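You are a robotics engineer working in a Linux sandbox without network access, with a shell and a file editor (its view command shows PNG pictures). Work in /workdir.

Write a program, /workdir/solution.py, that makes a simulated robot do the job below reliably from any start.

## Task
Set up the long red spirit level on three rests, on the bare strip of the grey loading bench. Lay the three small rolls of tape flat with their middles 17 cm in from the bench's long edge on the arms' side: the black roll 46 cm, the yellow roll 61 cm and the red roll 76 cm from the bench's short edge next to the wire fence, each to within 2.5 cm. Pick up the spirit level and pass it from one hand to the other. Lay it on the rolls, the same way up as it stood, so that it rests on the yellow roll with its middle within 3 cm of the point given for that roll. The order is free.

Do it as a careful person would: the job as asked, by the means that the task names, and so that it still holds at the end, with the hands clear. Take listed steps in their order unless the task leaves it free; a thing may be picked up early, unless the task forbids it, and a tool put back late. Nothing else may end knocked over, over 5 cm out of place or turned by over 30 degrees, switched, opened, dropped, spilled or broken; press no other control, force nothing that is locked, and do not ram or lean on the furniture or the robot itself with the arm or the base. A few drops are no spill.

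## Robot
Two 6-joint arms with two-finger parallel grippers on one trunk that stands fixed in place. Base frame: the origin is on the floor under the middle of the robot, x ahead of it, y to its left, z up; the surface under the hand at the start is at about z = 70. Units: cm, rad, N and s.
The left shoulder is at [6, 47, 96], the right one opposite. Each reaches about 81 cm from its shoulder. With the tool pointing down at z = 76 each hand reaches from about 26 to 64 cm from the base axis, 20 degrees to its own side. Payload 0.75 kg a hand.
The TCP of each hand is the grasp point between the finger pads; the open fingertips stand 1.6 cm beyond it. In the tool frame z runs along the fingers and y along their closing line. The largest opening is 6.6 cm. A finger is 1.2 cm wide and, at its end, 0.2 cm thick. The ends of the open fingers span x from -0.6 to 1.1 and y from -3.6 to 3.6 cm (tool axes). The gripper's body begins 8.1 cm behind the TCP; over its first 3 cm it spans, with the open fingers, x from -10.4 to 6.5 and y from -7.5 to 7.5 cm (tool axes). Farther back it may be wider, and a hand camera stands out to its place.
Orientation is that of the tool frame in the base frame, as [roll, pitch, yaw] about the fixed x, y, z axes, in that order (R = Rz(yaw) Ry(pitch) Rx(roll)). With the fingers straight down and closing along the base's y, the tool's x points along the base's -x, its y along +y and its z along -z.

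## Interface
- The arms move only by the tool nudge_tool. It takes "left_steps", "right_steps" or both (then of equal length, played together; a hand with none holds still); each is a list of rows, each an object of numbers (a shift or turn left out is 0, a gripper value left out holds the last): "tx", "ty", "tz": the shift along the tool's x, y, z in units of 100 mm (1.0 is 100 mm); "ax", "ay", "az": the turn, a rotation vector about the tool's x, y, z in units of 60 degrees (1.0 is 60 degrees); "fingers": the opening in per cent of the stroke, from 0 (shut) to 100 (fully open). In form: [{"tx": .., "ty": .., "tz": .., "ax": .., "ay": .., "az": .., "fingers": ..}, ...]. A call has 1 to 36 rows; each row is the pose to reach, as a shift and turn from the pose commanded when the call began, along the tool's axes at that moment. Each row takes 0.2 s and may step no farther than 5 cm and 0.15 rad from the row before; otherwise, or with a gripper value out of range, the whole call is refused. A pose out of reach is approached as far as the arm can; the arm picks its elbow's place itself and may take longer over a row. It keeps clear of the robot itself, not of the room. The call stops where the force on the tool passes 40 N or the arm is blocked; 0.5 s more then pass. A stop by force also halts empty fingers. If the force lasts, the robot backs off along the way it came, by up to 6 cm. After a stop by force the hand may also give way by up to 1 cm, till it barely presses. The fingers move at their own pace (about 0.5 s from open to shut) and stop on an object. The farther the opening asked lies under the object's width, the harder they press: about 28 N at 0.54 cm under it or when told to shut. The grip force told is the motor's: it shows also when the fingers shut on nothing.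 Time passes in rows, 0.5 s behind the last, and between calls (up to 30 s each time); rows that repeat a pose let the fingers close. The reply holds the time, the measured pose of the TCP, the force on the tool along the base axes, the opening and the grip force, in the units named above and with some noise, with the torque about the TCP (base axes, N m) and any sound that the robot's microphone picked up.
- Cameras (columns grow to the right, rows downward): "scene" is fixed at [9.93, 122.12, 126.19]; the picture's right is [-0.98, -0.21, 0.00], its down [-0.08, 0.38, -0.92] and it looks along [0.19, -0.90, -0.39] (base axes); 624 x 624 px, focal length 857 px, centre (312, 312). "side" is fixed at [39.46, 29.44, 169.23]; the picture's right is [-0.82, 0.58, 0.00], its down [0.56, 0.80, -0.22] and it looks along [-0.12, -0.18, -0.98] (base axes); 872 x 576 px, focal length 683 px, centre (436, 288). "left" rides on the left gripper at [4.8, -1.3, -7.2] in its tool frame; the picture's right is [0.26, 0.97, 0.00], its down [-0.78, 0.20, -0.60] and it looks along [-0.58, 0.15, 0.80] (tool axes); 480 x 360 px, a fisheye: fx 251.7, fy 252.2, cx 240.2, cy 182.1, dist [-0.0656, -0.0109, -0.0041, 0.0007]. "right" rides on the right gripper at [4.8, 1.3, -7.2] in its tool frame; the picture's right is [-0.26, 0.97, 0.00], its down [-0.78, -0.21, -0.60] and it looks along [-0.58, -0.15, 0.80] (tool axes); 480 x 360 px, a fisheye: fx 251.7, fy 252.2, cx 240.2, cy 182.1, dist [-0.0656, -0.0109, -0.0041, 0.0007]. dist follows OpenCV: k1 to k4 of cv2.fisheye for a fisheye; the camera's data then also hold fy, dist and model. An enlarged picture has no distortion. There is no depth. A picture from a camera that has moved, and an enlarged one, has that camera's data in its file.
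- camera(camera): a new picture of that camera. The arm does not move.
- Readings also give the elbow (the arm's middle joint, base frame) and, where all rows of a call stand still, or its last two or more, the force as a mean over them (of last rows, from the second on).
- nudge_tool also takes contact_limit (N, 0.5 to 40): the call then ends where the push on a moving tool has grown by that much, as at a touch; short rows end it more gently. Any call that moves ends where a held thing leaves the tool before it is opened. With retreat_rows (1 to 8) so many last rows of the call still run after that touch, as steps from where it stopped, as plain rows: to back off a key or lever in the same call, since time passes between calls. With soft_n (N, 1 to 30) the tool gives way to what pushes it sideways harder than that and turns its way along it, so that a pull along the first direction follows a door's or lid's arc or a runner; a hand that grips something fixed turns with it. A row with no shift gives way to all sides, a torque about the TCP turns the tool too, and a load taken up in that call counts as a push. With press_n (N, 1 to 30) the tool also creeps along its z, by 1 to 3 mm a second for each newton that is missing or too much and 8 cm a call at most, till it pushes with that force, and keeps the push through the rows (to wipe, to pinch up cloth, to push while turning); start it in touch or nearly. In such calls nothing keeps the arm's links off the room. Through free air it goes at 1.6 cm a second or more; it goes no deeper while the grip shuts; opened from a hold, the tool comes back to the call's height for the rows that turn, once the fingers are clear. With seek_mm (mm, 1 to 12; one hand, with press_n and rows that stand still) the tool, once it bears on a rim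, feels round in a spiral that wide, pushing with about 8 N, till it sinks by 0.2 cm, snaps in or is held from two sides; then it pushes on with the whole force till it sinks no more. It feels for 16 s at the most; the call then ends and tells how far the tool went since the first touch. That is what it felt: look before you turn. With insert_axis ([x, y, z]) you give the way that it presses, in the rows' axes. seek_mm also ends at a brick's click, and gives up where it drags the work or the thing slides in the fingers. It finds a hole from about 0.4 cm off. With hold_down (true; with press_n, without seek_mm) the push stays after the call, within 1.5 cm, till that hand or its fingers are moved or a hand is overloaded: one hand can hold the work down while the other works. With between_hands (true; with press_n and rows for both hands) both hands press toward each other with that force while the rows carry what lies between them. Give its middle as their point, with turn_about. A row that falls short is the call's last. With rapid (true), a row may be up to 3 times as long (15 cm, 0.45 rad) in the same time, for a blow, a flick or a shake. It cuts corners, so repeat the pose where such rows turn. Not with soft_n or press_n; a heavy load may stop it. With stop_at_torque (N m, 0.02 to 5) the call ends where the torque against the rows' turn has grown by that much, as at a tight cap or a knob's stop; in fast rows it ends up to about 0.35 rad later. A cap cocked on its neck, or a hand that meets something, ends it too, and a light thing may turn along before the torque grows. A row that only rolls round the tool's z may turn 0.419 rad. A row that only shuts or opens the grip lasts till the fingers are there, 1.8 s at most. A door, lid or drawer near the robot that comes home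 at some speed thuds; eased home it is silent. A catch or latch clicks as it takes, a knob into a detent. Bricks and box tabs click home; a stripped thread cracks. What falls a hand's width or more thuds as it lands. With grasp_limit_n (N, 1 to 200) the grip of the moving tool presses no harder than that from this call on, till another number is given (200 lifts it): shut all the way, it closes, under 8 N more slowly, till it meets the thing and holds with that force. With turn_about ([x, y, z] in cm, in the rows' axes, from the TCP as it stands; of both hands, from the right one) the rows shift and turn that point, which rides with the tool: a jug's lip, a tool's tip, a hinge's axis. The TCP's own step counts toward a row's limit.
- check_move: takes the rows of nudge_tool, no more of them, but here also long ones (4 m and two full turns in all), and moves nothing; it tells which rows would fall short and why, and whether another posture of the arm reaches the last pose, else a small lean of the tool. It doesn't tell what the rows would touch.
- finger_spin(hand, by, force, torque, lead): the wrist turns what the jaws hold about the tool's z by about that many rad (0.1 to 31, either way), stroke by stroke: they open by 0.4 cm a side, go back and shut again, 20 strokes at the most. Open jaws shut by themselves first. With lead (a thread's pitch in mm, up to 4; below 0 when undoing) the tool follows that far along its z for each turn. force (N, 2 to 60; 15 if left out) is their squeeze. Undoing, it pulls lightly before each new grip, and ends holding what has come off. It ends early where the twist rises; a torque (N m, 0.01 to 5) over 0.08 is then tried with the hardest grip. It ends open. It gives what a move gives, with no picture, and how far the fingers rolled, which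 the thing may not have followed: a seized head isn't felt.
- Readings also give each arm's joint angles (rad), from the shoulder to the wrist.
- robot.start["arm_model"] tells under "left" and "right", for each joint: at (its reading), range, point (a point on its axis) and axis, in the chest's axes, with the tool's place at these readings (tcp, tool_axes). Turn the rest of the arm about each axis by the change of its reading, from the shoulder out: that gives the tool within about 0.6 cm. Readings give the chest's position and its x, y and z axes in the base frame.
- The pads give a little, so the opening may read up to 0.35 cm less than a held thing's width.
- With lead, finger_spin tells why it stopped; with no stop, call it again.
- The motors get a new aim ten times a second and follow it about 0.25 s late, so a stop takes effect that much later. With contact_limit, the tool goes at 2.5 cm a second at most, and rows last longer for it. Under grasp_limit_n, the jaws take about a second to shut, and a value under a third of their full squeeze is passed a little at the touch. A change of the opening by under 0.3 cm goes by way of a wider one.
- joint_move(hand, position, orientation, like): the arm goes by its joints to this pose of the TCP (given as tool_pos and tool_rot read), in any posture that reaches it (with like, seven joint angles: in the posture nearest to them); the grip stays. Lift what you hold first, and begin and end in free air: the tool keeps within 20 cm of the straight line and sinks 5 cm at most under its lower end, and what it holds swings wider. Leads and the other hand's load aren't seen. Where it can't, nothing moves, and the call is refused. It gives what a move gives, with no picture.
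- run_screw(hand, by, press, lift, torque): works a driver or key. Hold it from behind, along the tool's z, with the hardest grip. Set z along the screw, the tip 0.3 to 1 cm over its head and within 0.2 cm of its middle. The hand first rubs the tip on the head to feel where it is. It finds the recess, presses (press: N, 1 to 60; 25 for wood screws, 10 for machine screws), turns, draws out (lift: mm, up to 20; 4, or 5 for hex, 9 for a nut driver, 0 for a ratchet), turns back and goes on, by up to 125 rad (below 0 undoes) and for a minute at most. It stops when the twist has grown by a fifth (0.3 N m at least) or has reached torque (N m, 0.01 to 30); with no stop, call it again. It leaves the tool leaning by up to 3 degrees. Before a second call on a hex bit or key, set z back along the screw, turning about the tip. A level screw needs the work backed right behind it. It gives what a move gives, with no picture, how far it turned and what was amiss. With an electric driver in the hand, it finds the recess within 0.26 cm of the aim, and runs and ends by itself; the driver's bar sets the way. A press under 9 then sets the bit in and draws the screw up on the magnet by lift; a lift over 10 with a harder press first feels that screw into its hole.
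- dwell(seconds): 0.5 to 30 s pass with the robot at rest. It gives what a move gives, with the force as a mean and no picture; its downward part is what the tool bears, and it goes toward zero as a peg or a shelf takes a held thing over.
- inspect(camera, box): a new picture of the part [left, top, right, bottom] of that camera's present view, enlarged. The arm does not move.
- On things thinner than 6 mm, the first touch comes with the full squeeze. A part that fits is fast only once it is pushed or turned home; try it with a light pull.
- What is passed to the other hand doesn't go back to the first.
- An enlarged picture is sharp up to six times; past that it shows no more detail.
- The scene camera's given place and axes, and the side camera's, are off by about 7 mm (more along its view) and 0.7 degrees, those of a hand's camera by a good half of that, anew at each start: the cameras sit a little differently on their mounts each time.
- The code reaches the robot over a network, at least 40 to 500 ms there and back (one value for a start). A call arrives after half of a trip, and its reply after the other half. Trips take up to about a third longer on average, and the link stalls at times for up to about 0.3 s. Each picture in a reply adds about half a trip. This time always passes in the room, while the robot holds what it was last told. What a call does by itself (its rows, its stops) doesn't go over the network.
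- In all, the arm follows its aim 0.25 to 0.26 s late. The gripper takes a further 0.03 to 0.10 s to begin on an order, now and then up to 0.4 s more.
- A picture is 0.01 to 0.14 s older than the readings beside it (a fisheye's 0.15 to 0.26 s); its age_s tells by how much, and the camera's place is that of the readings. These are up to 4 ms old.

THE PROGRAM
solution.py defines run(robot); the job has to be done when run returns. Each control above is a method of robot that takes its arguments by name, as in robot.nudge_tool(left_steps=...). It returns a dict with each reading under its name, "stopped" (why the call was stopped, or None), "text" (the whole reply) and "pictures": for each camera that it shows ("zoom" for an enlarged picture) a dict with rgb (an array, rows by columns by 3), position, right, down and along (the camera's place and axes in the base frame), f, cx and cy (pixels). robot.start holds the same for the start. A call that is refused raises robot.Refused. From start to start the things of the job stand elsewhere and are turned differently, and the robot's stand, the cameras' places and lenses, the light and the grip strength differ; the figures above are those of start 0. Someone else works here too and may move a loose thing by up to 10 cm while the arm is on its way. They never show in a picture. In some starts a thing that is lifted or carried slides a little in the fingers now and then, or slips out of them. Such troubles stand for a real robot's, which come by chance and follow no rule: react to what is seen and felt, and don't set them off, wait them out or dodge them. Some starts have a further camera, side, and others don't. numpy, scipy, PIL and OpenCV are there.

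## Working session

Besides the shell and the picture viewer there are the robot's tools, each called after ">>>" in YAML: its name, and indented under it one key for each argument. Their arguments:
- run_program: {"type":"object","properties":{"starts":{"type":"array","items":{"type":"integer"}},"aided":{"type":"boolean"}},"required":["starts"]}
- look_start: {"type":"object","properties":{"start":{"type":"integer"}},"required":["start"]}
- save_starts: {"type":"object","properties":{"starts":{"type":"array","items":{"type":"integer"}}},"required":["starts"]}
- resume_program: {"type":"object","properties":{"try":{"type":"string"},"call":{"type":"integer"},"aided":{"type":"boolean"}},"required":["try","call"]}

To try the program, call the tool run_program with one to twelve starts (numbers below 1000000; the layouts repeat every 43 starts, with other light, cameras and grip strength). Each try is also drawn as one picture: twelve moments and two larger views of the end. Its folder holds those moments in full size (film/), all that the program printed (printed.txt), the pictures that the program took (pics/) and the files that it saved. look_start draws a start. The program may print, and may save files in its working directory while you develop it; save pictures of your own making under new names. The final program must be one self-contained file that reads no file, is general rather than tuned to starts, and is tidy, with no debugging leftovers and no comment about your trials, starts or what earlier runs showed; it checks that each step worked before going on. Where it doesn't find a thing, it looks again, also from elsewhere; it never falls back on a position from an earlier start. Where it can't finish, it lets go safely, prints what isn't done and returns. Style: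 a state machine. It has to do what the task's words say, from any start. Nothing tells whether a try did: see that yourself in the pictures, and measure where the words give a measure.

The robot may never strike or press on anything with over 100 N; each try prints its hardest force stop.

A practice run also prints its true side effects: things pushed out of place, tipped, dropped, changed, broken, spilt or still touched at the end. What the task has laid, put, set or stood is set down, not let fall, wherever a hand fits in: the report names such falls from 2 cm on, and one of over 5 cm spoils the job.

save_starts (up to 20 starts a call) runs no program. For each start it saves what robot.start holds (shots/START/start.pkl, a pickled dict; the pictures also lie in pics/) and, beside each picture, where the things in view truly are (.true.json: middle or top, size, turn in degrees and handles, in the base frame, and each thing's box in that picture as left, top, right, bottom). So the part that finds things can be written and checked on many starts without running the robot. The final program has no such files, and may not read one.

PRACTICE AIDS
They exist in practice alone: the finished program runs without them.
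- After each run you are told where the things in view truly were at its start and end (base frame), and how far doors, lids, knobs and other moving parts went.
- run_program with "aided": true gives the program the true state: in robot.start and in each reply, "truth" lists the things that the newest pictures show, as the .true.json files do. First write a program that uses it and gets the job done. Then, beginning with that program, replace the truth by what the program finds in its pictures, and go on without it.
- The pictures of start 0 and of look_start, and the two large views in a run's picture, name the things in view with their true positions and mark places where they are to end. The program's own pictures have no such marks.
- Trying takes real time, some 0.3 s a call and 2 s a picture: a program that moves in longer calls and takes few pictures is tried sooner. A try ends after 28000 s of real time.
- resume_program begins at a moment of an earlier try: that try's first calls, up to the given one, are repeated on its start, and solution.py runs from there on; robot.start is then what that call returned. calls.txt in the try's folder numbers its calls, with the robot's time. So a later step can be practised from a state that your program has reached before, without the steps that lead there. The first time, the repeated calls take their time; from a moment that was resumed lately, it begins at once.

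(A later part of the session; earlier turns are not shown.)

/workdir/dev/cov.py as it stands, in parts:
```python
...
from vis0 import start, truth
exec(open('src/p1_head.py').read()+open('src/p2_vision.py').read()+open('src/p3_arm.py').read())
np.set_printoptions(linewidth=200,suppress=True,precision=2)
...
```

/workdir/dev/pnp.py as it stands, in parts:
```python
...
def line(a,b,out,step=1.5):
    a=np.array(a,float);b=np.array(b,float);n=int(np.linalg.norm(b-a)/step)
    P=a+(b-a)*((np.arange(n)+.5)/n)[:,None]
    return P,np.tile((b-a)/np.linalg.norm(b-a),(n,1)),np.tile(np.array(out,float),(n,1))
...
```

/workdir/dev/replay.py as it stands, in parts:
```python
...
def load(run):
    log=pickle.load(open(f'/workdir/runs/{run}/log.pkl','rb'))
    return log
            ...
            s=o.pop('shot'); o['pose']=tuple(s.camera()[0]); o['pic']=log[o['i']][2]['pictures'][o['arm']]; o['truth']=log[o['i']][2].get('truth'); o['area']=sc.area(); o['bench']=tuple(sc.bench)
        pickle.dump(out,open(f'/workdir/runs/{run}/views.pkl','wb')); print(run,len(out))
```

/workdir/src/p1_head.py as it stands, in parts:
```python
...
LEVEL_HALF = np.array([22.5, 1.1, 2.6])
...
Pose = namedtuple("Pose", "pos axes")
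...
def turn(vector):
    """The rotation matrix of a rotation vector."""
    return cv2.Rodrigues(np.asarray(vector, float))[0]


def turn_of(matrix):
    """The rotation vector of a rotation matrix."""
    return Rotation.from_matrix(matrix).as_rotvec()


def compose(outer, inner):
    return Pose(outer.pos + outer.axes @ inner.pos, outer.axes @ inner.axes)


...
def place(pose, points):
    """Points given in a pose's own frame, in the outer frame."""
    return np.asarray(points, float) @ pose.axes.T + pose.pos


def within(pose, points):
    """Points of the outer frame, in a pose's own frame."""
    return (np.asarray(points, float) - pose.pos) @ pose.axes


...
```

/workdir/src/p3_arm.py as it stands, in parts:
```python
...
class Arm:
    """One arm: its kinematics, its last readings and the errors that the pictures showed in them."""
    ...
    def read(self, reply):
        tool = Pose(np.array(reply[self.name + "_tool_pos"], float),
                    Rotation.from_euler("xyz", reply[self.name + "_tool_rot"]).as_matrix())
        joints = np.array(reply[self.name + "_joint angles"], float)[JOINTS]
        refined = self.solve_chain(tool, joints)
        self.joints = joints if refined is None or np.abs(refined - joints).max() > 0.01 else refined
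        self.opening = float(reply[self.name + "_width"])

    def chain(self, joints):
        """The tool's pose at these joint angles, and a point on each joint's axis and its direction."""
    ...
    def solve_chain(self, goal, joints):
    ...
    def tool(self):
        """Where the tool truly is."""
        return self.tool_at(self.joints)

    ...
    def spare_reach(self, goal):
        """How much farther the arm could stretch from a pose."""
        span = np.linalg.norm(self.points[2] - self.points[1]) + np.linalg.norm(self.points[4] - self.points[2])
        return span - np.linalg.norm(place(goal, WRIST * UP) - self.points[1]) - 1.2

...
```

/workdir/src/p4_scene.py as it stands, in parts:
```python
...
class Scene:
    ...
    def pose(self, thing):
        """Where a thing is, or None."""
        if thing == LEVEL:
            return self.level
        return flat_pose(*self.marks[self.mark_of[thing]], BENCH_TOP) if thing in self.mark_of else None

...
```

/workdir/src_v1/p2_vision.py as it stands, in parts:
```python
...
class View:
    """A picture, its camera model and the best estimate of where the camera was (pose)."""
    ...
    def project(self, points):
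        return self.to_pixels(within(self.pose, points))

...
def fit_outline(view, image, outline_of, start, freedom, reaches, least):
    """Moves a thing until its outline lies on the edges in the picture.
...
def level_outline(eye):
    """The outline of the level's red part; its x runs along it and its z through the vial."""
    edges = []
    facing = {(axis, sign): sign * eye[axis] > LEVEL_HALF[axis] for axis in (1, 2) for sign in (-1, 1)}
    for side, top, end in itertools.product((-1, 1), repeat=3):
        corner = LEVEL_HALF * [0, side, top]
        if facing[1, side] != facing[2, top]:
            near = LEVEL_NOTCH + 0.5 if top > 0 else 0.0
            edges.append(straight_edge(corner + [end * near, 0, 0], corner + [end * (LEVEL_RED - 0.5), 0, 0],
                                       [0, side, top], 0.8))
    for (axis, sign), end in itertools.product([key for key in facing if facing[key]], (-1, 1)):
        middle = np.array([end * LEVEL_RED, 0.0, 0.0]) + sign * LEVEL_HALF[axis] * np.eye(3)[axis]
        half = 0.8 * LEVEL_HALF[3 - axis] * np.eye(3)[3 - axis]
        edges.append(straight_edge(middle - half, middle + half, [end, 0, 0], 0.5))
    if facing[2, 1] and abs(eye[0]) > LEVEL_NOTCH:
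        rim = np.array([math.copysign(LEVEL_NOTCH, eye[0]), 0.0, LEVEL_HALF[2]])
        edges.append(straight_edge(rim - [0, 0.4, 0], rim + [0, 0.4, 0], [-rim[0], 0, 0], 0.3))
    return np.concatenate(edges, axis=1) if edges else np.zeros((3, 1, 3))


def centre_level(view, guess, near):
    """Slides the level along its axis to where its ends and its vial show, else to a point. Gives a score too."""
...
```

View /workdir/runs/009_start25/film.png

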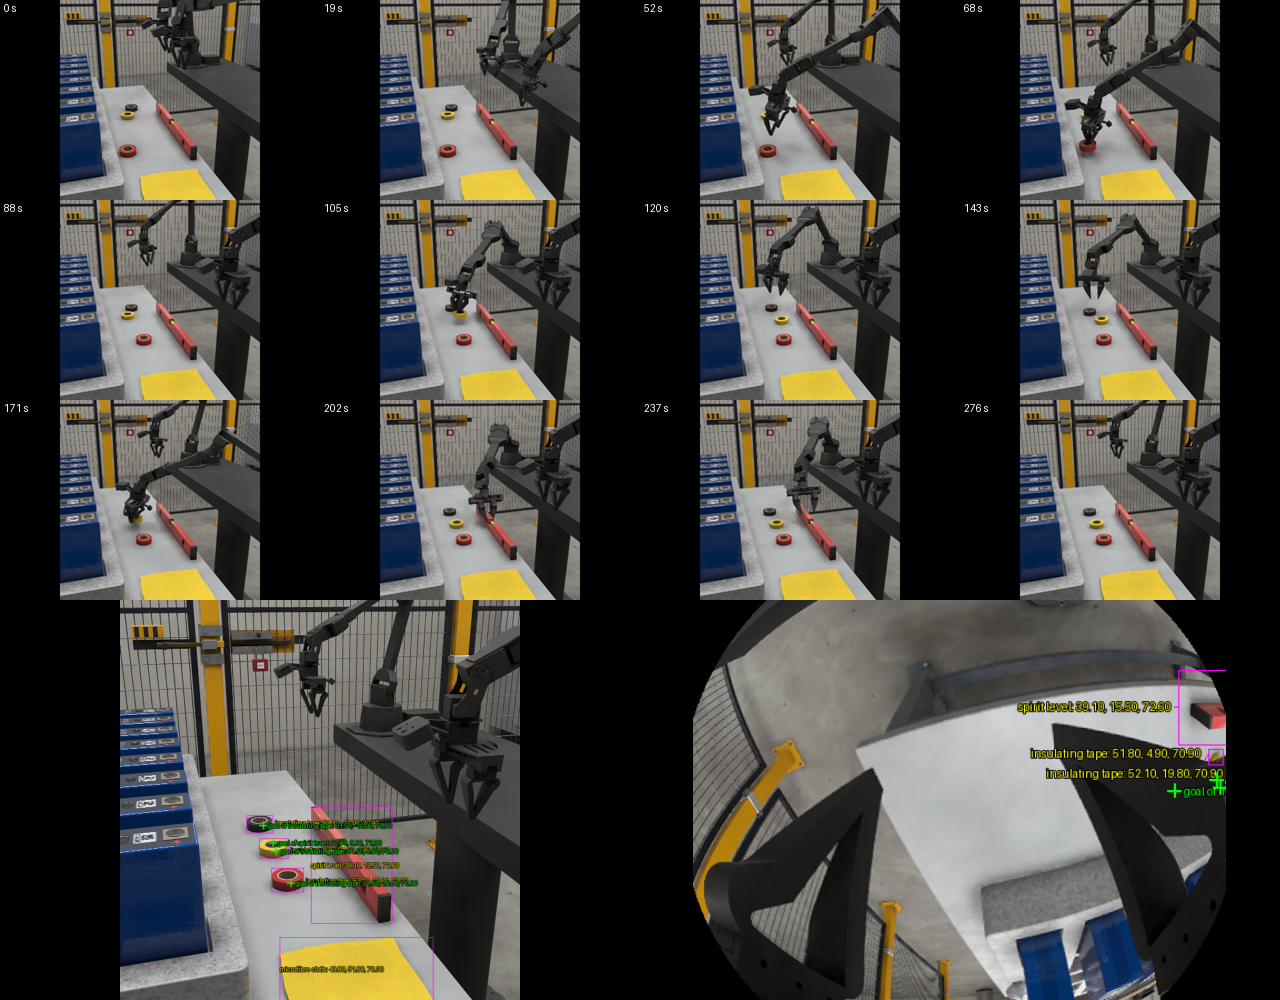

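```bash
cd /workdir && cat > /tmp/t.py <<'E'
import sys,pickle,glob; sys.argv=['x']
exec(open('dev/fake.py').read().split("if __name__")[0])
log=pickle.load(open('runs/009_start25/log.pkl','rb')); a=Arm(log[0][2],'right')
for i in list(range(124,141))+list(range(157,167)):
    n,k,r=log[i]
    if 'right_width' not in r: continue
    a.read(r); lv=[t for t in r['truth'] if t['name']=='spirit level']
    print(i,n,len(k.get('right_steps',[])),np.round(a.joints,2).tolist(),'spare %.1f'%a.spare_reach(a.tool),a.tool.pos,r['right_wrist_force'],r['right_wrist_torque'],lv[0]['centre'] if lv else '',lv[0]['tilt'] if lv else '', 'STOP' if r['stopped'] else '')
rows=[]
for run in sorted(glob.glob('runs/00[789]*')):
    log=pickle.load(open(run+'/log.pkl','rb'))
    for name in('left','right'):
        a=Arm(log[0][2],name)
        for n,k,r in log[1:]:
            if name+'_steps' in k:
                a.read(r); w=r[name+'_width']; rows.append((a.spare_reach(a.tool),np.linalg.norm(r[name+'_wrist_force']),1.9<w<2.4 and r[name+'_gripper_force']>10,a.joints[4]))
rows=np.array(rows)
for lo,hi in ((-2,1),(1,2),(2,3),(3,4),(4,6),(6,10),(10,15),(15,40)):
    for h in(0,1):
        m=(rows[:,0]>=lo)&(rows[:,0]<hi)&(rows[:,2]==h)
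        if m.any(): print(lo,hi,'level' if h else 'other',m.sum(),np.percentile(rows[m,1],[50,90,100]))
E
python /tmp/t.py; cut -c1-200 runs/009_start0/notes.txt | sed 's/T\[[^]]*\]\( tilt[0-9]*\)\? \?//g' | sed -n '/PICK level/,$p'; cut -c1-260 runs/009_start0/notes.txt | grep -B8 -A4 TROUBLE
```

```text
124 dwell 0 [0.95, 0.99, 1.05, 0.49, 0.7, 2.14] spare 4.3 [38.2  8.  76.7] [-10.3, -13.2, 4.6] [0.3, -0.2, -0.21] [38.5, 15.0, 72.6] 0 
126 nudge_tool 5 [0.97, 1.12, 0.9, 0.46, 0.71, 2.19] spare 2.5 [38.2 10.1 73.6] [-14.4, -19.9, 6.6] [0.3, -0.25, -0.24] [38.5, 15.0, 72.6] 0 
127 nudge_tool 3 [0.97, 1.12, 0.9, 0.46, 0.71, 2.19] spare 2.5 [38.1 10.1 73.6] [-10.1, -13.1, 5.0] [0.07, -0.44, -0.2] [38.6, 15.0, 72.6] 0 
128 nudge_tool 5 [0.97, 1.1, 0.91, 0.44, 0.74, 2.22] spare 2.6 [37.9  9.7 74.5] [11.3, 16.7, -9.0] [0.26, -0.22, -0.2] [38.2, 14.4, 72.6] 0 
129 nudge_tool 4 [0.97, 1.09, 0.91, 0.44, 0.74, 2.22] spare 2.7 [38.   9.6 74.6] [12.1, 17.4, -14.9] [-0.24, -0.08, 0.02] [38.4, 14.3, 72.7] 0 
130 nudge_tool 13 [0.95, 1.09, 0.92, 0.45, 0.75, 2.19] spare 2.8 [38.7  8.9 74.6] [-2.3, -2.8, -0.1] [-0.45, 0.35, 0.14] [39.0, 13.6, 72.7] 1 STOP
131 nudge_tool 4 [0.95, 1.08, 0.93, 0.45, 0.76, 2.2] spare 2.9 [38.2  8.7 74.5] [13.8, 20.4, -12.6] [0.65, -0.32, -0.3] [38.6, 13.4, 72.6] 1 
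132 nudge_tool 4 [0.95, 1.07, 0.93, 0.43, 0.78, 2.2] spare 2.9 [38.4  8.5 75. ] [0.7, 1.2, -12.8] [0.03, -0.13, -0.11] [38.7, 13.2, 73.1] 1 
133 nudge_tool 4 [0.95, 1.07, 0.93, 0.44, 0.77, 2.2] spare 2.8 [38.6  8.7 75.3] [3.7, 5.9, -18.0] [0.0, -0.25, -0.07] [38.9, 13.4, 73.5] 1 
134 nudge_tool 2 [0.97, 1.07, 0.92, 0.45, 0.75, 2.22] spare 2.7 [38.   9.9 75.9] [6.0, 8.0, -16.1] [-0.49, 0.29, 0.22] [38.4, 14.6, 74.2] 2 
135 nudge_tool 4 [0.97, 1.07, 0.93, 0.45, 0.71, 2.2] spare 2.9 [38.1 10.2 75.9] [8.7, 11.3, -5.0] [-0.56, 0.24, 0.23] [38.6, 15.0, 74.2] 3 
136 nudge_tool 2 [0.97, 1.07, 0.94, 0.46, 0.71, 2.2] spare 2.9 [38.  10.1 75.6] [-3.0, -3.5, -2.2] [0.13, -0.22, -0.16] [38.5, 14.8, 74.0] 3 
137 nudge_tool 2 [0.97, 1.07, 0.94, 0.46, 0.71, 2.19] spare 2.9 [38.1  9.9 75.4] [-5.4, -8.4, 1.9] [-0.31, 0.18, 0.07] [38.6, 14.7, 73.7] 3 
138 nudge_tool 5 [0.97, 1.1, 0.91, 0.46, 0.69, 2.2] spare 2.7 [38.2 10.3 74.5] [-13.8, -20.5, 6.4] [-0.28, 0.07, -0.04] [38.7, 15.0, 72.6] 1 
139 nudge_tool 4 [0.97, 1.1, 0.91, 0.47, 0.69, 2.2] spare 2.7 [38.2 10.3 74.5] [7.3, 7.2, 8.8] [-0.55, 0.42, 0.28] [38.7, 15.0, 72.6] 0 
140 nudge_tool 4 [0.97, 1.1, 0.92, 0.47, 0.69, 2.19] spare 2.7 [38.2 10.3 74.5] [-0.8, -1.4, 10.4] [0.68, 0.03, -0.11] [38.7, 15.0, 72.6] 0 
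157 nudge_tool 3 [0.97, 1.12, 0.88, 0.45, 0.71, 2.2] spare 2.4 [38.4 10.2 73.8] [-0.9, -4.0, 4.3] [0.13, 0.24, 0.1] [38.8, 15.1, 72.6] 0 
158 nudge_tool 5 [0.97, 1.1, 0.9, 0.44, 0.74, 2.22] spare 2.5 [38.1  9.8 74.8] [13.7, 20.3, -6.2] [0.39, -0.26, -0.13] [38.5, 14.5, 72.6] 1 
159 nudge_tool 4 [0.97, 1.09, 0.89, 0.42, 0.75, 2.23] spare 2.5 [38.4  9.8 75. ] [0.1, 1.1, -13.7] [0.11, -0.23, -0.15] [38.8, 14.4, 72.9] 0 
160 nudge_tool 4 [0.97, 1.09, 0.9, 0.43, 0.75, 2.22] spare 2.5 [38.2  9.7 74.9] [-10.6, -13.4, 0.9] [0.14, -0.23, -0.17] [38.6, 14.3, 72.7] 0 STOP
161 nudge_tool 4 [0.97, 1.09, 0.91, 0.42, 0.77, 2.24] spare 2.6 [37.9  9.3 74.8] [17.9, 25.5, -11.0] [-0.08, 0.19, 0.17] [38.3, 14.0, 72.6] 1 
162 nudge_tool 4 [0.97, 1.09, 0.91, 0.42, 0.77, 2.23] spare 2.6 [38.   9.3 74.8] [7.0, 10.3, -13.9] [-0.58, 0.26, 0.2] [38.3, 14.0, 72.7] 1 
163 nudge_tool 2 [0.97, 1.09, 0.91, 0.44, 0.75, 2.22] spare 2.6 [38.2  9.7 75.2] [14.1, 20.2, -17.9] [-0.59, 0.21, 0.28] [38.6, 14.4, 73.1] 1 
164 nudge_tool 2 [0.97, 1.08, 0.93, 0.44, 0.73, 2.21] spare 2.8 [38.2  9.6 75. ] [-16.0, -20.9, 1.5] [0.12, -0.17, -0.18] [38.7, 14.2, 72.8] 1 STOP
165 nudge_tool 4 [0.97, 1.08, 0.93, 0.43, 0.75, 2.23] spare 2.9 [38.   9.2 74.8] [16.6, 24.4, -10.1] [-0.15, 0.14, 0.1] [38.4, 13.9, 72.6] 1 
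166 nudge_tool 4 [0.97, 1.07, 0.94, 0.43, 0.74, 2.23] spare 3.0 [38.   9.1 74.8] [4.1, 5.6, -13.4] [0.04, -0.13, -0.15] [38.4, 13.8, 72.6] 1 
1 2 other 1 [13.3 13.3 13.3]
1 2 level 3 [35.  36.2 36.6]
2 3 other 31 [18.4 26.  29.4]
2 3 level 31 [17.1 27.8 33. ]
3 4 other 45 [19.5 28.4 31.1]
3 4 level 10 [12.9 26.  29.7]
4 6 other 82 [19.3 25.2 29.1]
4 6 level 16 [18.4 26.5 28.4]
6 10 other 118 [17.6 22.4 25.3]
6 10 level 20 [18.4 23.5 25.3]
10 15 other 150 [15.6 19.3 23.5]
10 15 level 46 [15.5 23.5 28.6]
15 40 other 256 [13.1 16.3 19.6]
15 40 level 83 [14.  21.7 28.3]
[99] t160 CHOOSE -> PICK level right lean0.48 h-91>-90 from[40.7 -2.  72.6] to[48.1  5.2 77.1] merit6.6 
[103]    look right l[40.4 -2.  72.6] yaw90.0 tip0.0 [0] | L[39.6,-2.3,72.6] y90.0 t0
[104]    settle [ 0.2  -0.03 -0.18] strain [-0.89  0.36  0.41]
[108]    settle [ 0.06 -0.03 -0.06] strain [-0.58  0.67  1.44]
[110]    look right l[40.5 -2.  72.5] yaw89.8 tip0.0 [0] | L[39.6,-2.3,72.6] y90.0 t0
[112]    settle [ 0.12 -0.01  0.1 ] strain [-0.72  0.61  0.82]
[113] t184 PICK -> CARRY w2.18 F27.5 held[40.6 -2.  72.7] L[39.6,-2.3,72.6] y90.0 t0
[115]    settle [-0.13 -0.26 -0.32] strain [0.4  0.41 1.75]
[118]    follow right FAILED
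[119]    settle [-0.   -0.01  0.07] strain [0.31 0.24 1.16]
[119] t193 CARRY -> PASS w2.18 F27.8 held[48.1  5.2 77.2] L[47.1,4.9,77.1] y90.0 t0
[122]    follow left [48.09  5.2  76.9 ] shift [-0.02  0.05 -0.3 ] turn [ 0.   -1.47  0.13] | L[47.1,5.0,77.2] y90.0 t0
[123]    settle [-0.07 -0.06 -0.06] strain [-0.4  -0.27  0.11]
[124]    settle [-0.02 -0.01  0.02] strain [-0.43 -0.38  0.1 ]
[132]    follow left FAILED
[132] t217 HAND_OVER -> CARRY w2.16 FNone held[47.9  5.2 76.2] L[46.9,5.0,76.4] y89.0 t1
[133]    settle [-0.13  0.14 -0.57] strain [ 0.16 -0.11  0.59]
[136]    follow left FAILED
[136]    settle [-0.27  0.39  0.06] strain [ 0.16 -0.12  0.6 ]
[136] t221 CARRY -> LAY w2.16 FNone held[47.8  5.6 76.3] L[46.8,5.5,76.5] y90.0 t1
[138]    settle [ 0.04 -0.04 -0.01] strain [ 0.16 -0.16 -0.01]
[139]    settle [ 0.2  -0.06  0.12] strain [ 0.17 -0.22  0.01]
[145]    look left y[48.3  5.2 70. ] r[48.2 20.2 70. ] l[48.3  5.3 74.5] yaw90.1 tip0.0 [0] | L[47.3,5.0,74.5] y90.0 t0
[145] t233 LAY -> CHOOSE  L[47.3,5.0,74.5] y90.0 t0
[145] t233 CHOOSE -> CHECK  
[145] t233 CHECK -> CHOOSE  L[47.3,5.0,74.5] y90.0 t0
[145] t233 CHOOSE -> FIND  
[148]    look left y[48.2  5.  70. ] r[48.2 20.2 70. ] l[48.3  5.3 74.5] yaw89.9 tip0.0 [0] | L[47.3,5.0,74.5] y90.0 t0
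[148] t241 FIND -> CHOOSE  L[47.3,5.0,74.5] y90.0 t0
[148] t241 CHOOSE -> FIND  
[152]    look right l[48.3  4.9 74.5] yaw90.0 tip0.0 [0] | L[47.3,5.0,74.5] y90.0 t0
[155]    look right b[48.2 -9.8 70. ]  [0] | L[47.3,5.0,74.5] y90.0 t0
[155] t255 FIND -> CHOOSE  L[47.3,5.0,74.5] y90.0 t0
[155] t255 CHOOSE -> FINISH  
[156] t261 FINISH -> END bench[ 30.91 -55.78  70.  ] -0.18 edges[19, 2] b[48.2 -9.8 70. ] y[48.3  5.  70. ] r[48.2 20.2 70. ] l[48.3  4.9 74.5] left[ 1.   0.1 -0.2 -2.5 -3.2 -2.7] right[-1.4 -0.2  0.3
[30] t35 SURVEY -> CHOOSE bench[ 30.98 -55.75  70.  ] -0.09 edges[12, 2] b[ 50.  -17.1  70. ] y[49.7  3.5 70. ] r[36.1 42.  70. ] l[40.7 -2.  72.6] left[ 0.9 -0.1 -0.  -2.5 -3.3 -2.6] right[-1.3 -0.2  0.1  3.4 -2.4 -3.5] T[35.0,41.7,70.9] T[49.1,-17.2,70.9] T[
[30] t35 CHOOSE -> PICK black right lean0.10 h34>42 from[ 50.  -17.1  70. ] to[48.1 -9.8 70. ] merit6.6 
[33]    look right b[ 50.1 -17.2  70. ]  [] | T[35.0,41.7,70.9] T[49.1,-17.2,70.9] T[48.7,3.3,70.9] L[39.6,-2.3,72.6] y90.0 t0
[36]    settle [-0.31 -0.18 -0.7 ] strain [0.44 0.06 1.25]
[36] pick TROUBLE something is in the right hand's way
[42]    look right b[ 50.  -17.2  70. ]  [] | T[35.0,41.7,70.9] T[49.1,-17.2,70.9] T[48.7,3.3,70.9] L[39.6,-2.3,72.6] y90.0 t0
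[42] t68 RECOVER -> CHOOSE  T[35.0,41.7,70.9] T[49.1,-17.2,70.9] T[48.7,3.3,70.9] L[39.6,-2.3,72.6] y90.0 t0
[42] t68 CHOOSE -> PICK black right lean0.10 h34>42 from[ 50.  -17.2  70. ] to[48.  -9.8 70. ] merit6.6 
[45]    look right b[ 50.1 -17.2  70. ]  [] | T[35.0,41.7,70.9] T[49.1,-17.2,70.9] T[48.7,3.3,70.9] L[39.6,-2.3,72.6] y90.0 t0
```

```bash
cd /workdir && cat > dev/lag.py <<'E'
# joint command minus joint reading after each move, from the logged rows
import sys,pickle,glob; runs=sys.argv[1:]; sys.argv=['x']
exec(open('dev/fake.py').read().split("if __name__")[0])
out=[]
for run in runs:
    log=pickle.load(open(run+'/log.pkl','rb'))
    for name in('left','right'):
        a=Arm(log[0][2],name); cmd=a.tool; q=a.joints.copy()
        for i,(n,k,r) in enumerate(log):
            if name+'_steps' not in (k or {}): continue
            before=a.joints.copy(); qs=[]
            for row in k[name+'_steps']:
                p=compose(cmd,Pose(10*np.array([row.get(c,0) for c in('tx','ty','tz')]),turn(np.radians(60)*np.array([row.get(c,0) for c in('ax','ay','az')]))))
                s=a.solve_chain(p,q); q=q if s is None else s; qs.append(q)
            cmd=p; a.read(r)
            if r['stopped']: cmd=a.tool; q=a.joints.copy(); continue
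            w=r[name+'_width']; lv=[t for t in r.get('truth',[]) if t['name']=='spirit level']
            grip=r[name+'_gripper_force']>10
            held=2 if grip and 1.9<w<2.4 else 1 if grip else 0
            tool,points,hinges=a.chain(a.joints)
            out.append(dict(run=run,name=name,i=i,q=a.joints.copy(),e=q-a.joints,moved=a.joints-before,last=qs[-1]-qs[max(0,len(qs)-5)],held=held,pos=tool.pos,points=points,hinges=hinges,axes=tool.axes,
                            air=(lv[0]['foot_top_z'][0]>72.2 if held==2 and lv else tool.pos[2]>73.5 if held<2 else False),F=r[name+'_wrist_force']))
pickle.dump(out,open('my/lag.pkl','wb')); print(len(out))
E
python dev/lag.py runs/007* runs/008* runs/009* && cat > /tmp/p.py <<'E'
import pickle,numpy as np,cv2
D=pickle.load(open('my/lag.pkl','rb')); im=np.full((900,1500,3),255,np.uint8)
runs=sorted({(d['run'],d['name']) for d in D})
for j in range(6):
    ox,oy=(j%3)*500,(j//3)*450
    cv2.line(im,(ox,oy+225),(ox+490,oy+225),(0,0,0),1)
    sc=4000 if j==1 else 8000
    for v in(-.02,-.01,.01,.02,.03,.04): cv2.line(im,(ox,int(oy+225-v*sc)),(ox+490,int(oy+225-v*sc)),(220,220,220),1) if abs(v*sc)<220 else 0
    cv2.putText(im,'joint %d'%j,(ox+5,oy+15),0,0.5,(0,0,0),1)
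    for d in D:
        if not d['air'] or abs(d['moved'][j])<0.004: continue
        lever=np.hypot(*(d['pos']-d['points'][1])[:2])
        col={0:(200,100,0),1:(0,160,0),2:(0,0,255)}[d['held']]
        cv2.circle(im,(int(ox+(lever-20)*8),int(oy+225-np.clip(d['e'][j]*sc,-220,220))),3,col,-1 if d['moved'][j]>0 else 1)
cv2.imwrite('my/lag.png',im)
E
python /tmp/p.py; python - <<'E'
import pickle
log=pickle.load(open('/workdir/runs/009_start3/log.pkl','rb'))
for i in range(31,41):
    n,k,r=log[i]; print(i,n,r.get('right_tool_pos'),[t['centre'] for t in r['truth'] if t['name']=='insulating tape' and t['centre'][1]<-20])
E
```

```text
889
31 nudge_tool [38.54, -25.38, 79.84] [[40.2, -27.7, 70.9]]
32 dwell [38.58, -25.36, 79.85] [[40.2, -27.7, 70.9]]
33 camera None [[40.2, -27.7, 70.9]]
34 nudge_tool [38.95, -25.09, 74.27] [[34.2, -31.8, 70.9]]
35 nudge_tool [38.85, -24.91, 74.24] [[34.2, -31.8, 70.9]]
36 nudge_tool [38.74, -24.96, 74.43] [[34.2, -31.8, 70.9]]
37 nudge_tool [39.25, -24.8, 72.29] [[34.2, -31.8, 70.9]]
38 nudge_tool [39.21, -24.73, 72.22] [[34.2, -31.8, 70.9]]
39 nudge_tool [39.1, -24.82, 72.09] [[34.2, -31.8, 70.9]]
40 nudge_tool [38.97, -24.81, 72.07] [[34.2, -31.8, 70.9]]
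```

View /workdir/my/lag.png

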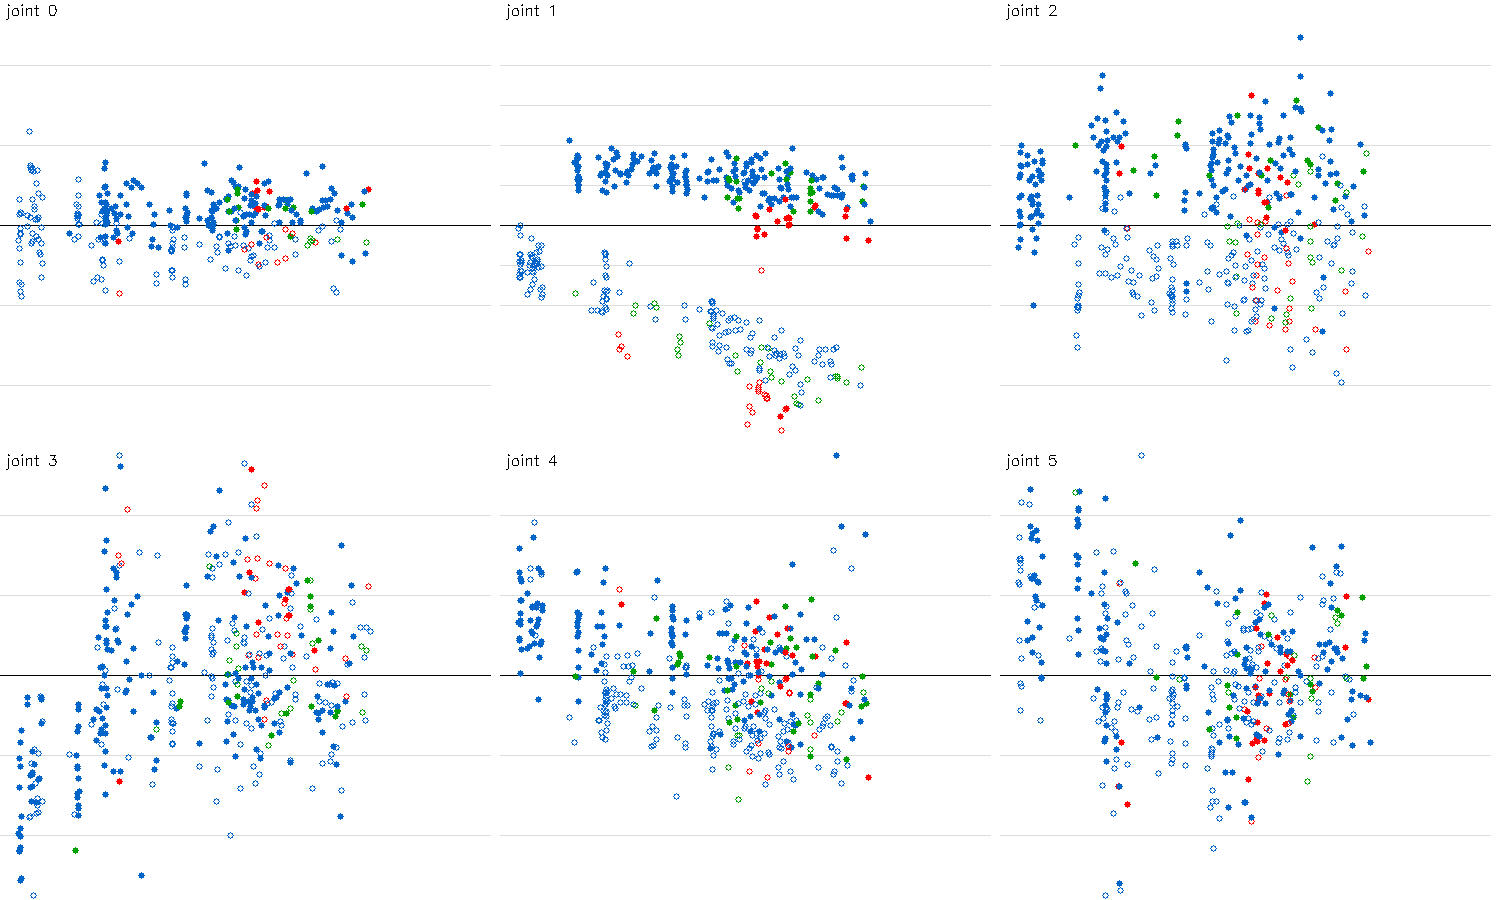

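```bash
cd /workdir && cat > /tmp/p.py <<'E'
import pickle,numpy as np
np.set_printoptions(precision=5,suppress=True,linewidth=200)
D=pickle.load(open('my/lag.pkl','rb'))
def fit(j,sign,feat):
    S=[d for d in D if d['air'] and sign*d['moved'][j]>0.01 and sign*d['last'][j]>0.001]
    X=np.array([feat(d) for d in S]); y=np.array([d['e'][j] for d in S]); w=np.ones(len(y))
    for _ in range(5):
        c=np.linalg.lstsq(X*w[:,None],y*w,rcond=None)[0]; r=y-X@c; w=1/np.sqrt(1+(r/0.004)**2)
    return c,len(y),np.percentile(np.abs(r),[50,90])
def lev(d,k,o=1): p=d['pos'] if k is None else d['points'][k]; rad=d['points'][4][:2]-d['points'][1][:2]; rad/=np.linalg.norm(rad); return (p-d['points'][o])[:2]@rad
for j in(1,2):
  for sign in(1,-1):
    print(j,sign,'tcp  ',*fit(j,sign,lambda d:[1,lev(d,None,j),(d['held']==2)*lev(d,None,j)]))
    print(j,sign,'wrist',*fit(j,sign,lambda d:[1,lev(d,4,j),(d['held']==2)*lev(d,None,j)]))
    print(j,sign,'all  ',*fit(j,sign,lambda d:[1,lev(d,2,j),lev(d,4,j),lev(d,None,j),(d['held']==2)*lev(d,None,j),(d['held']==1)*lev(d,None,j)]))
for run,name in sorted({(d['run'],d['name']) for d in D}):
    S=[d for d in D if d['run']==run and d['name']==name and d['air'] and abs(d['moved'][1])>0.01 and d['moved'][1]*d['last'][1]>0 and lev(d,None)>40]
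    f=lambda d:d['e'][1]-((0.020-0.00018*lev(d,None)) if d['moved'][1]>0 else (0.006-0.0007*lev(d,None)))+0.0002*lev(d,None)*(d['held']==2)
    print(run,name,[np.round(np.median([f(d) for d in S if s*d['moved'][1]>0] or [0]),4) for s in(1,-1)])
E
python /tmp/p.py; python dev/replay.py dev/sol_009.py 009_start0 009_start34 009_start25 009_start3 | cut -c1-100 | grep -v ^[A-Z]
```

```text
1 1 tcp   [ 0.01972 -0.00017 -0.00016] 194 [0.00231 0.00542]
1 1 wrist [ 0.01976 -0.00019 -0.00018] 194 [0.0023  0.00584]
1 1 all   [ 0.01961  0.00001 -0.00006 -0.00012 -0.00017 -0.00002] 194 [0.00236 0.00554]
1 -1 tcp   [ 0.00651 -0.0007  -0.00026] 161 [0.00308 0.00776]
1 -1 wrist [ 0.00907 -0.00083 -0.00027] 161 [0.00287 0.00735]
1 -1 all   [-0.00046 -0.00044 -0.00058  0.00016 -0.00027 -0.00006] 161 [0.00276 0.0065 ]
2 1 tcp   [ 0.00675 -0.      -0.00011] 158 [0.00321 0.00701]
2 1 wrist [ 0.01113 -0.00019 -0.00012] 158 [0.00317 0.00706]
2 1 all   [ 0.00894  0.      -0.00048  0.00034 -0.00015  0.00006] 158 [0.00292 0.00695]
2 -1 tcp   [-0.00752  0.00009 -0.00013] 184 [0.00364 0.00861]
2 -1 wrist [-0.00166 -0.00017 -0.00011] 184 [0.00376 0.00883]
2 -1 all   [-0.00475 -0.      -0.00041  0.00033 -0.00015  0.00014] 184 [0.00311 0.00844]
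runs/007_start2 left [np.float64(0.0038), np.float64(0.0005)]
runs/007_start2 right [np.float64(-0.0001), np.float64(0.0017)]
runs/007_start3 left [np.float64(-0.002), np.float64(-0.0066)]
runs/007_start3 right [np.float64(0.0002), np.float64(0.0026)]
runs/008_start3 left [np.float64(-0.002), np.float64(-0.0022)]
runs/008_start3 right [np.float64(0.0012), np.float64(0.0028)]
runs/009_start0 left [np.float64(-0.0023), np.float64(-0.0018)]
runs/009_start0 right [np.float64(0.0048), np.float64(0.001)]
runs/009_start25 left [np.float64(-0.0022), np.float64(0.0)]
runs/009_start25 right [np.float64(0.0003), np.float64(-0.0007)]
runs/009_start3 left [np.float64(-0.0016), np.float64(-0.0089)]
runs/009_start3 right [np.float64(0.0002), np.float64(0.0069)]
runs/009_start34 left [np.float64(0.0001), np.float64(0.0004)]
runs/009_start34 right [np.float64(-0.0001), np.float64(0.0053)]
009_start0 30
009_start34 27
009_start25 26
009_start3 18
```

```bash
cd /workdir && cat > dev/held.py <<'E'
# the held level's fit on the stored views
import sys,pickle,glob; runs=sys.argv[1:]; sys.argv=['x']
exec(open('dev/fake.py').read().split("if __name__")[0])
np.set_printoptions(precision=2)
T=[]
for run in runs:
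    for o in pickle.load(open(f'runs/{run}/views.pkl','rb')):
        if o['guess'] is None: continue
        v=View({**o['pic'],'rgb':cv2.imdecode(o['pic']['rgb'],1)}); v.pose=Pose(*o['pose']); v.free=np.unpackbits(o['free'])[:v.free.size].reshape(v.free.shape).astype(np.float32)
        g=Pose(*o['guess']); fr=[1.0, 0.4, 0.7, 0.0, 0.1, 0.03]
        f1=fit_outline(v,-v.redness,level_outline,g,fr,(20,10,5),0.05); c=centre_level(v,f1.pose,g.pos)[1]; f2=fit_outline(v,-v.redness,level_outline,c,fr,(8,4,2),0.05)
        lv=[t for t in o['truth'] or [] if t['name']=='spirit level']
        print(run,o['i'],o['arm'],'w%.1f'%o['opening'],'%.2f %d'%f1[1:3],within(g,c.pos),'%.2f %d'%f2[1:3],within(g,f2.pose.pos),np.degrees(turn_of(g.axes.T@f2.pose.axes)),'err',f2.pose.pos-lv[0]['centre'] if lv else '')
        im=(cv2.imdecode(o['pic']['rgb'],1)*(0.5+0.5*v.free[...,None])).astype(np.uint8); im=cv2.resize(im,None,fx=1.25,fy=1.25)
        for p,col in((g,(0,0,255)),(f2.pose,(0,255,0))):
            for q in v.project(place(p,level_outline(within(p,v.pose.pos))[0])): cv2.circle(im,tuple(int(x) for x in (q+0.5)*1.25),2,col,-1)
        cv2.putText(im,f"{run} {o['i']}",(4,16),0,0.5,(255,255,0),1); T.append(im)
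T=T[:9]
while len(T)%3: T.append(0*T[0])
cv2.imwrite('my/held.png',np.vstack([np.hstack(T[i:i+3]) for i in range(0,len(T),3)])[...,::-1])
E
python dev/held.py 009_start0 009_start34
```

```text
009_start0 118 right w2.2 0.71 10 [-0.25  0.1   0.09] 0.76 13 [-0.09  0.11 -0.18] [-0.02  3.66  1.48] err [ 0.92  0.18 -0.22]
009_start0 122 left w6.6 0.79 54 [ 0.07  0.03 -0.13] 0.81 55 [-0.04  0.04 -0.25] [-0.   -1.3  -0.01] err [ 1.    0.18 -0.26]
009_start0 132 left w2.2 0.88 14 [ 0.13  0.02 -0.01] 0.94 15 [ 0.07  0.02 -0.04] [-0.01 -2.79 -1.69] err [ 1.02  0.21 -0.2 ]
009_start0 136 left w2.2 0.81 13 [ 0.15  0.03 -0.02] 0.88 14 [ 0.06  0.03 -0.09] [-0.01 -2.55 -1.34] err [ 0.99  0.15 -0.3 ]
009_start34 102 right w2.2 0.76 13 [ 0.61  0.37 -0.18] 0.65 11 [0.61 0.35 0.  ] [-0.    2.41  1.11] err [-0.04 -0.03 -0.1 ]
009_start34 105 left w6.6 0.61 42 [-0.18  0.35 -0.18] 0.57 39 [-0.3   0.36 -0.25] [0.   2.73 0.86] err [ 0.03 -0.91 -0.31]
009_start34 118 left w2.2 0.75 9 [0.3  0.08 0.38] 0.75 9 [0.17 0.09 0.29] [-0.   -2.35 -1.  ] err [ 0.06 -0.86  0.19]
009_start34 123 left w2.2 0.67 8 [0.25 0.08 0.35] 0.75 9 [0.14 0.07 0.32] [-0.   -2.52 -1.15] err [ 0.03 -0.87  0.15]
```

View /workdir/my/held.png

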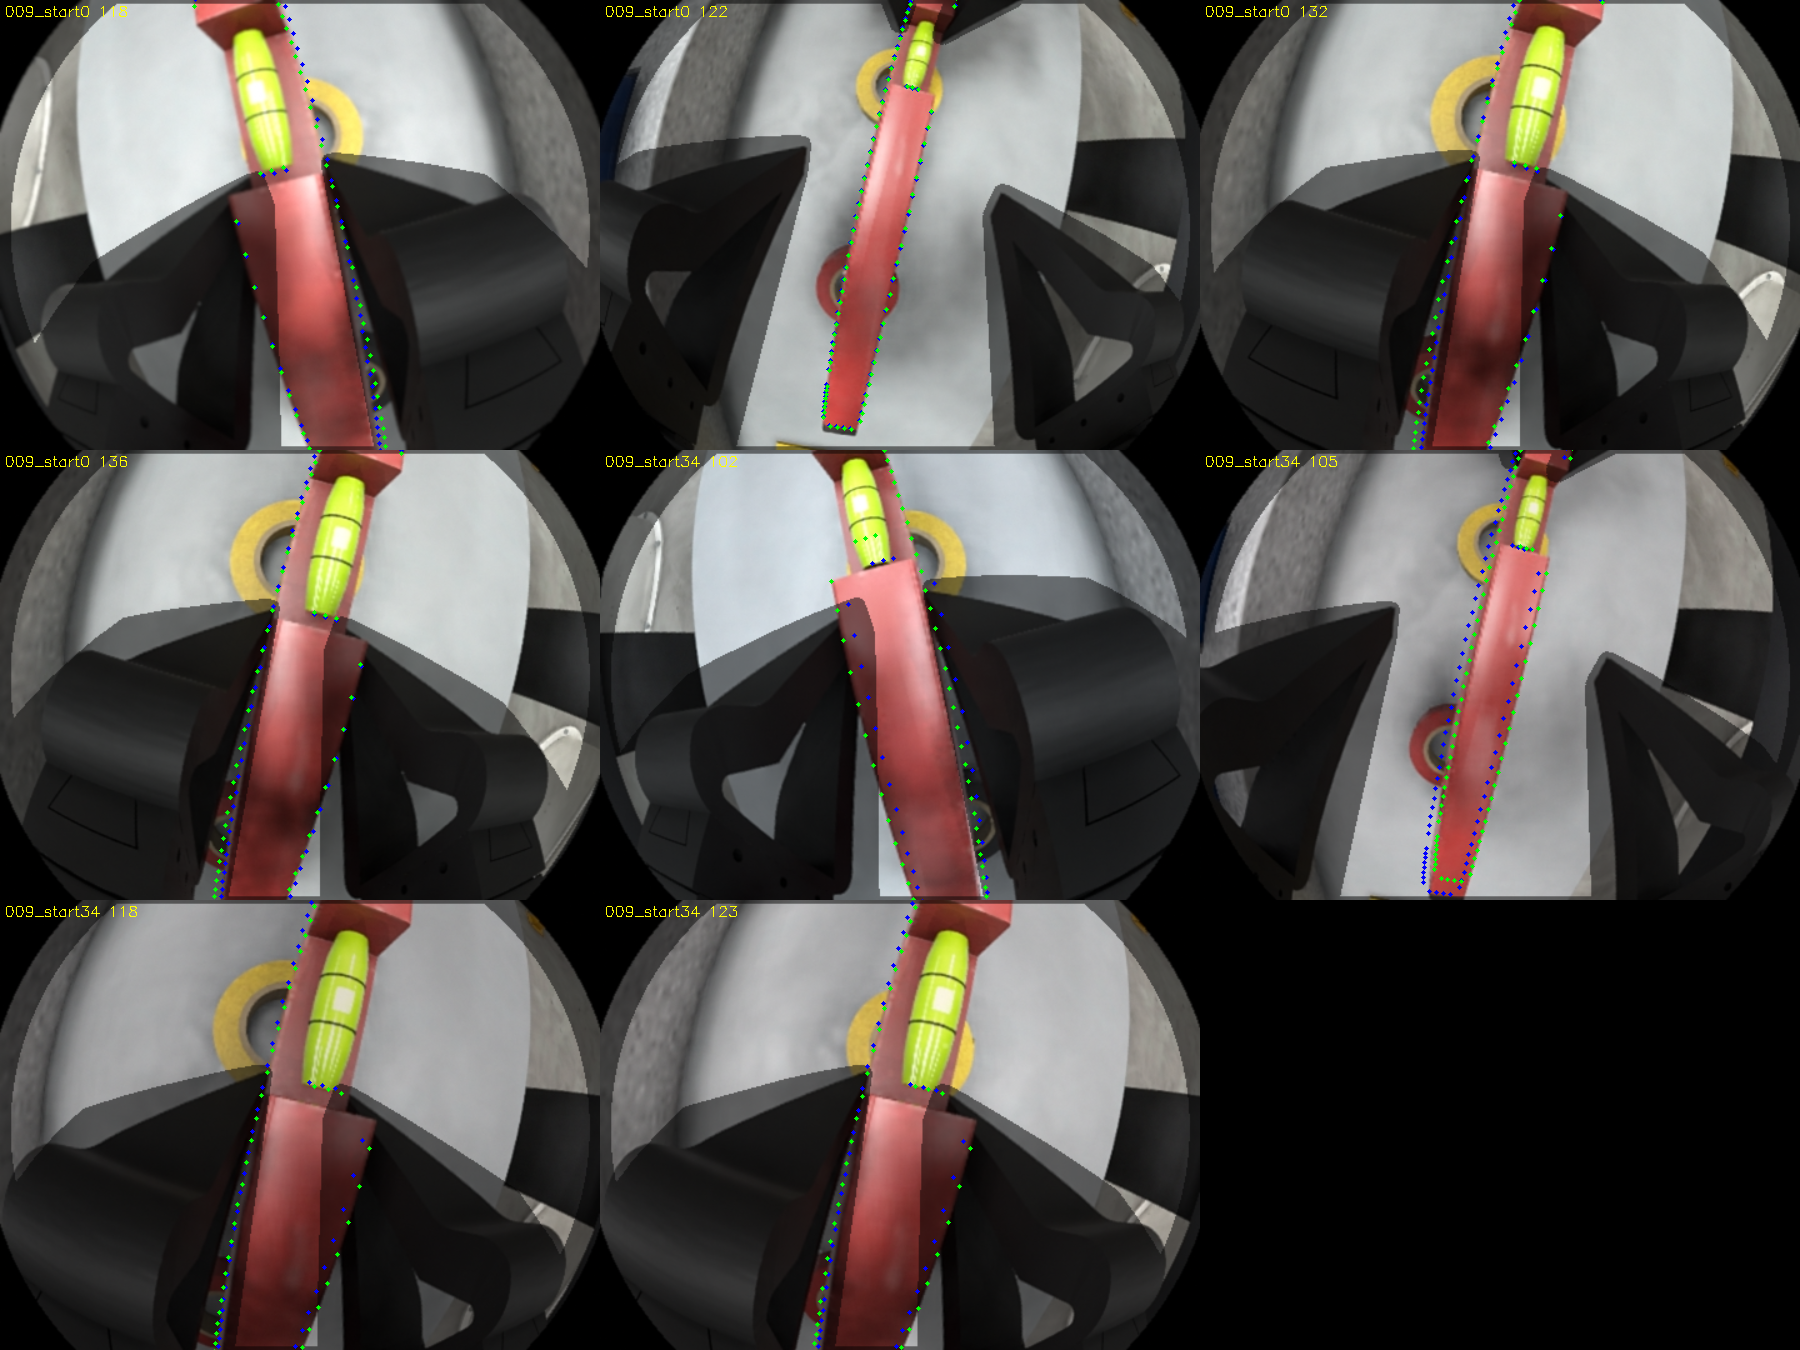

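```bash
cd /workdir && python - <<'E'
def sub(f,a,b,n=1):
    s=open(f).read(); assert s.count(a)>=1,(f,a); open(f,'w').write(s.replace(a,b) if n==0 else s.replace(a,b,n))
sub('src/p2_vision.py','''    edges = []
    facing = {(axis, sign): sign * eye[axis] > LEVEL_HALF[axis] for axis in (1, 2) for sign in (-1, 1)}
''','''    edges, step = [], min(0.8, 0.05 * float(np.linalg.norm(eye)))
    facing = {(axis, sign): sign * eye[axis] > LEVEL_HALF[axis] for axis in (1, 2) for sign in (-1, 1)}
''')
sub('src/p2_vision.py','''                                       [0, side, top], 0.8))''','''                                       [0, side, top], step))''')
sub('dev/held.py',"        g=Pose(*o['guess']); fr=[1.0, 0.4, 0.7, 0.0, 0.1, 0.03]","        g=Pose(*o['guess']); fr=[1.0, 0.4, 0.7, 0.0, float(__import__('os').environ.get('P',0.1)), 0.03]\n        if o['opening']<3: v.free=View({**o['pic'],'rgb':cv2.imdecode(o['pic']['rgb'],1)}).free")
E
python dev/held.py 009_start0 009_start34;  P=0.01 python dev/held.py 009_start0 009_start34; python dev/held.py 009_start0 009_start34 >/dev/null
```

```text
009_start0 118 right w2.2 0.72 50 [-0.13  0.21 -0.02] 0.71 49 [-0.13  0.22 -0.24] [ 0.01 -5.03 -1.13] err [ 0.82  0.15 -0.28]
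009_start0 122 left w6.6 0.79 54 [ 0.07  0.03 -0.13] 0.81 55 [-0.04  0.04 -0.25] [-0.   -1.3  -0.01] err [ 1.    0.18 -0.26]
009_start0 132 left w2.2 0.77 54 [-0.22  0.09  0.19] 0.76 53 [-0.22  0.09  0.16] [0.   5.98 0.58] err [ 0.95 -0.08 -0.01]
009_start0 136 left w2.2 0.77 54 [-0.23  0.08  0.22] 0.74 52 [-0.23  0.08  0.22] [0.   6.05 0.73] err [ 0.94 -0.15  0.  ]
009_start34 102 right w2.2 0.78 51 [0.84 0.4  0.22] 0.75 48 [ 0.89  0.41 -0.17] [ 0.01 -2.54 -0.37] err [-0.1   0.25 -0.27]
009_start34 105 left w6.6 0.61 42 [-0.18  0.35 -0.18] 0.57 39 [-0.3   0.36 -0.25] [0.   2.73 0.86] err [ 0.03 -0.91 -0.31]
009_start34 118 left w2.2 0.74 49 [0.1  0.16 0.37] 0.77 51 [0.08 0.16 0.37] [-0.    3.57  0.58] err [-0.01 -0.94  0.27]
009_start34 123 left w2.2 0.77 51 [0.61 0.14 0.33] 0.80 53 [0.62 0.12 0.39] [-0.    3.45  0.6 ] err [-0.02 -0.39  0.22]
009_start0 118 right w2.2 0.66 45 [-0.    0.27 -0.71] 0.67 46 [ 0.22  0.25 -0.73] [-0.   -1.77 -0.85] err [ 0.78  0.49 -0.76]
009_start0 122 left w6.6 0.82 56 [0.09 0.02 0.02] 0.82 56 [-0.02  0.01 -0.02] [-0.   -0.48  0.06] err [ 1.03  0.21 -0.03]
009_start0 132 left w2.2 0.69 47 [-0.08  0.13 -0.57] 0.71 48 [-0.2   0.13 -0.61] [-0.    1.48  0.38] err [ 0.91 -0.03 -0.78]
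009_start0 136 left w2.2 0.68 46 [-0.06  0.12 -0.51] 0.69 47 [-0.18  0.13 -0.57] [-0.   1.5  0.5] err [ 0.89 -0.09 -0.78]
009_start34 102 right w2.2 0.76 48 [ 0.82  0.43 -0.36] 0.73 45 [ 0.85  0.42 -0.41] [ 0.   -1.3  -0.32] err [-0.11  0.22 -0.51]
009_start34 105 left w6.6 0.57 40 [-0.21  0.44 -0.69] 0.60 42 [-0.37  0.5  -0.86] [-0.    0.74  0.41] err [-0.1  -0.97 -0.93]
009_start34 118 left w2.2 0.62 40 [ 0.28  0.18 -0.  ] 0.64 42 [-0.04  0.18  0.05] [-0.    0.93  0.46] err [-0.03 -1.08 -0.05]
009_start34 123 left w2.2 0.63 41 [0.29 0.17 0.03] 0.66 43 [0.03 0.13 0.09] [0.   0.83 0.51] err [-0.02 -0.98 -0.07]
```

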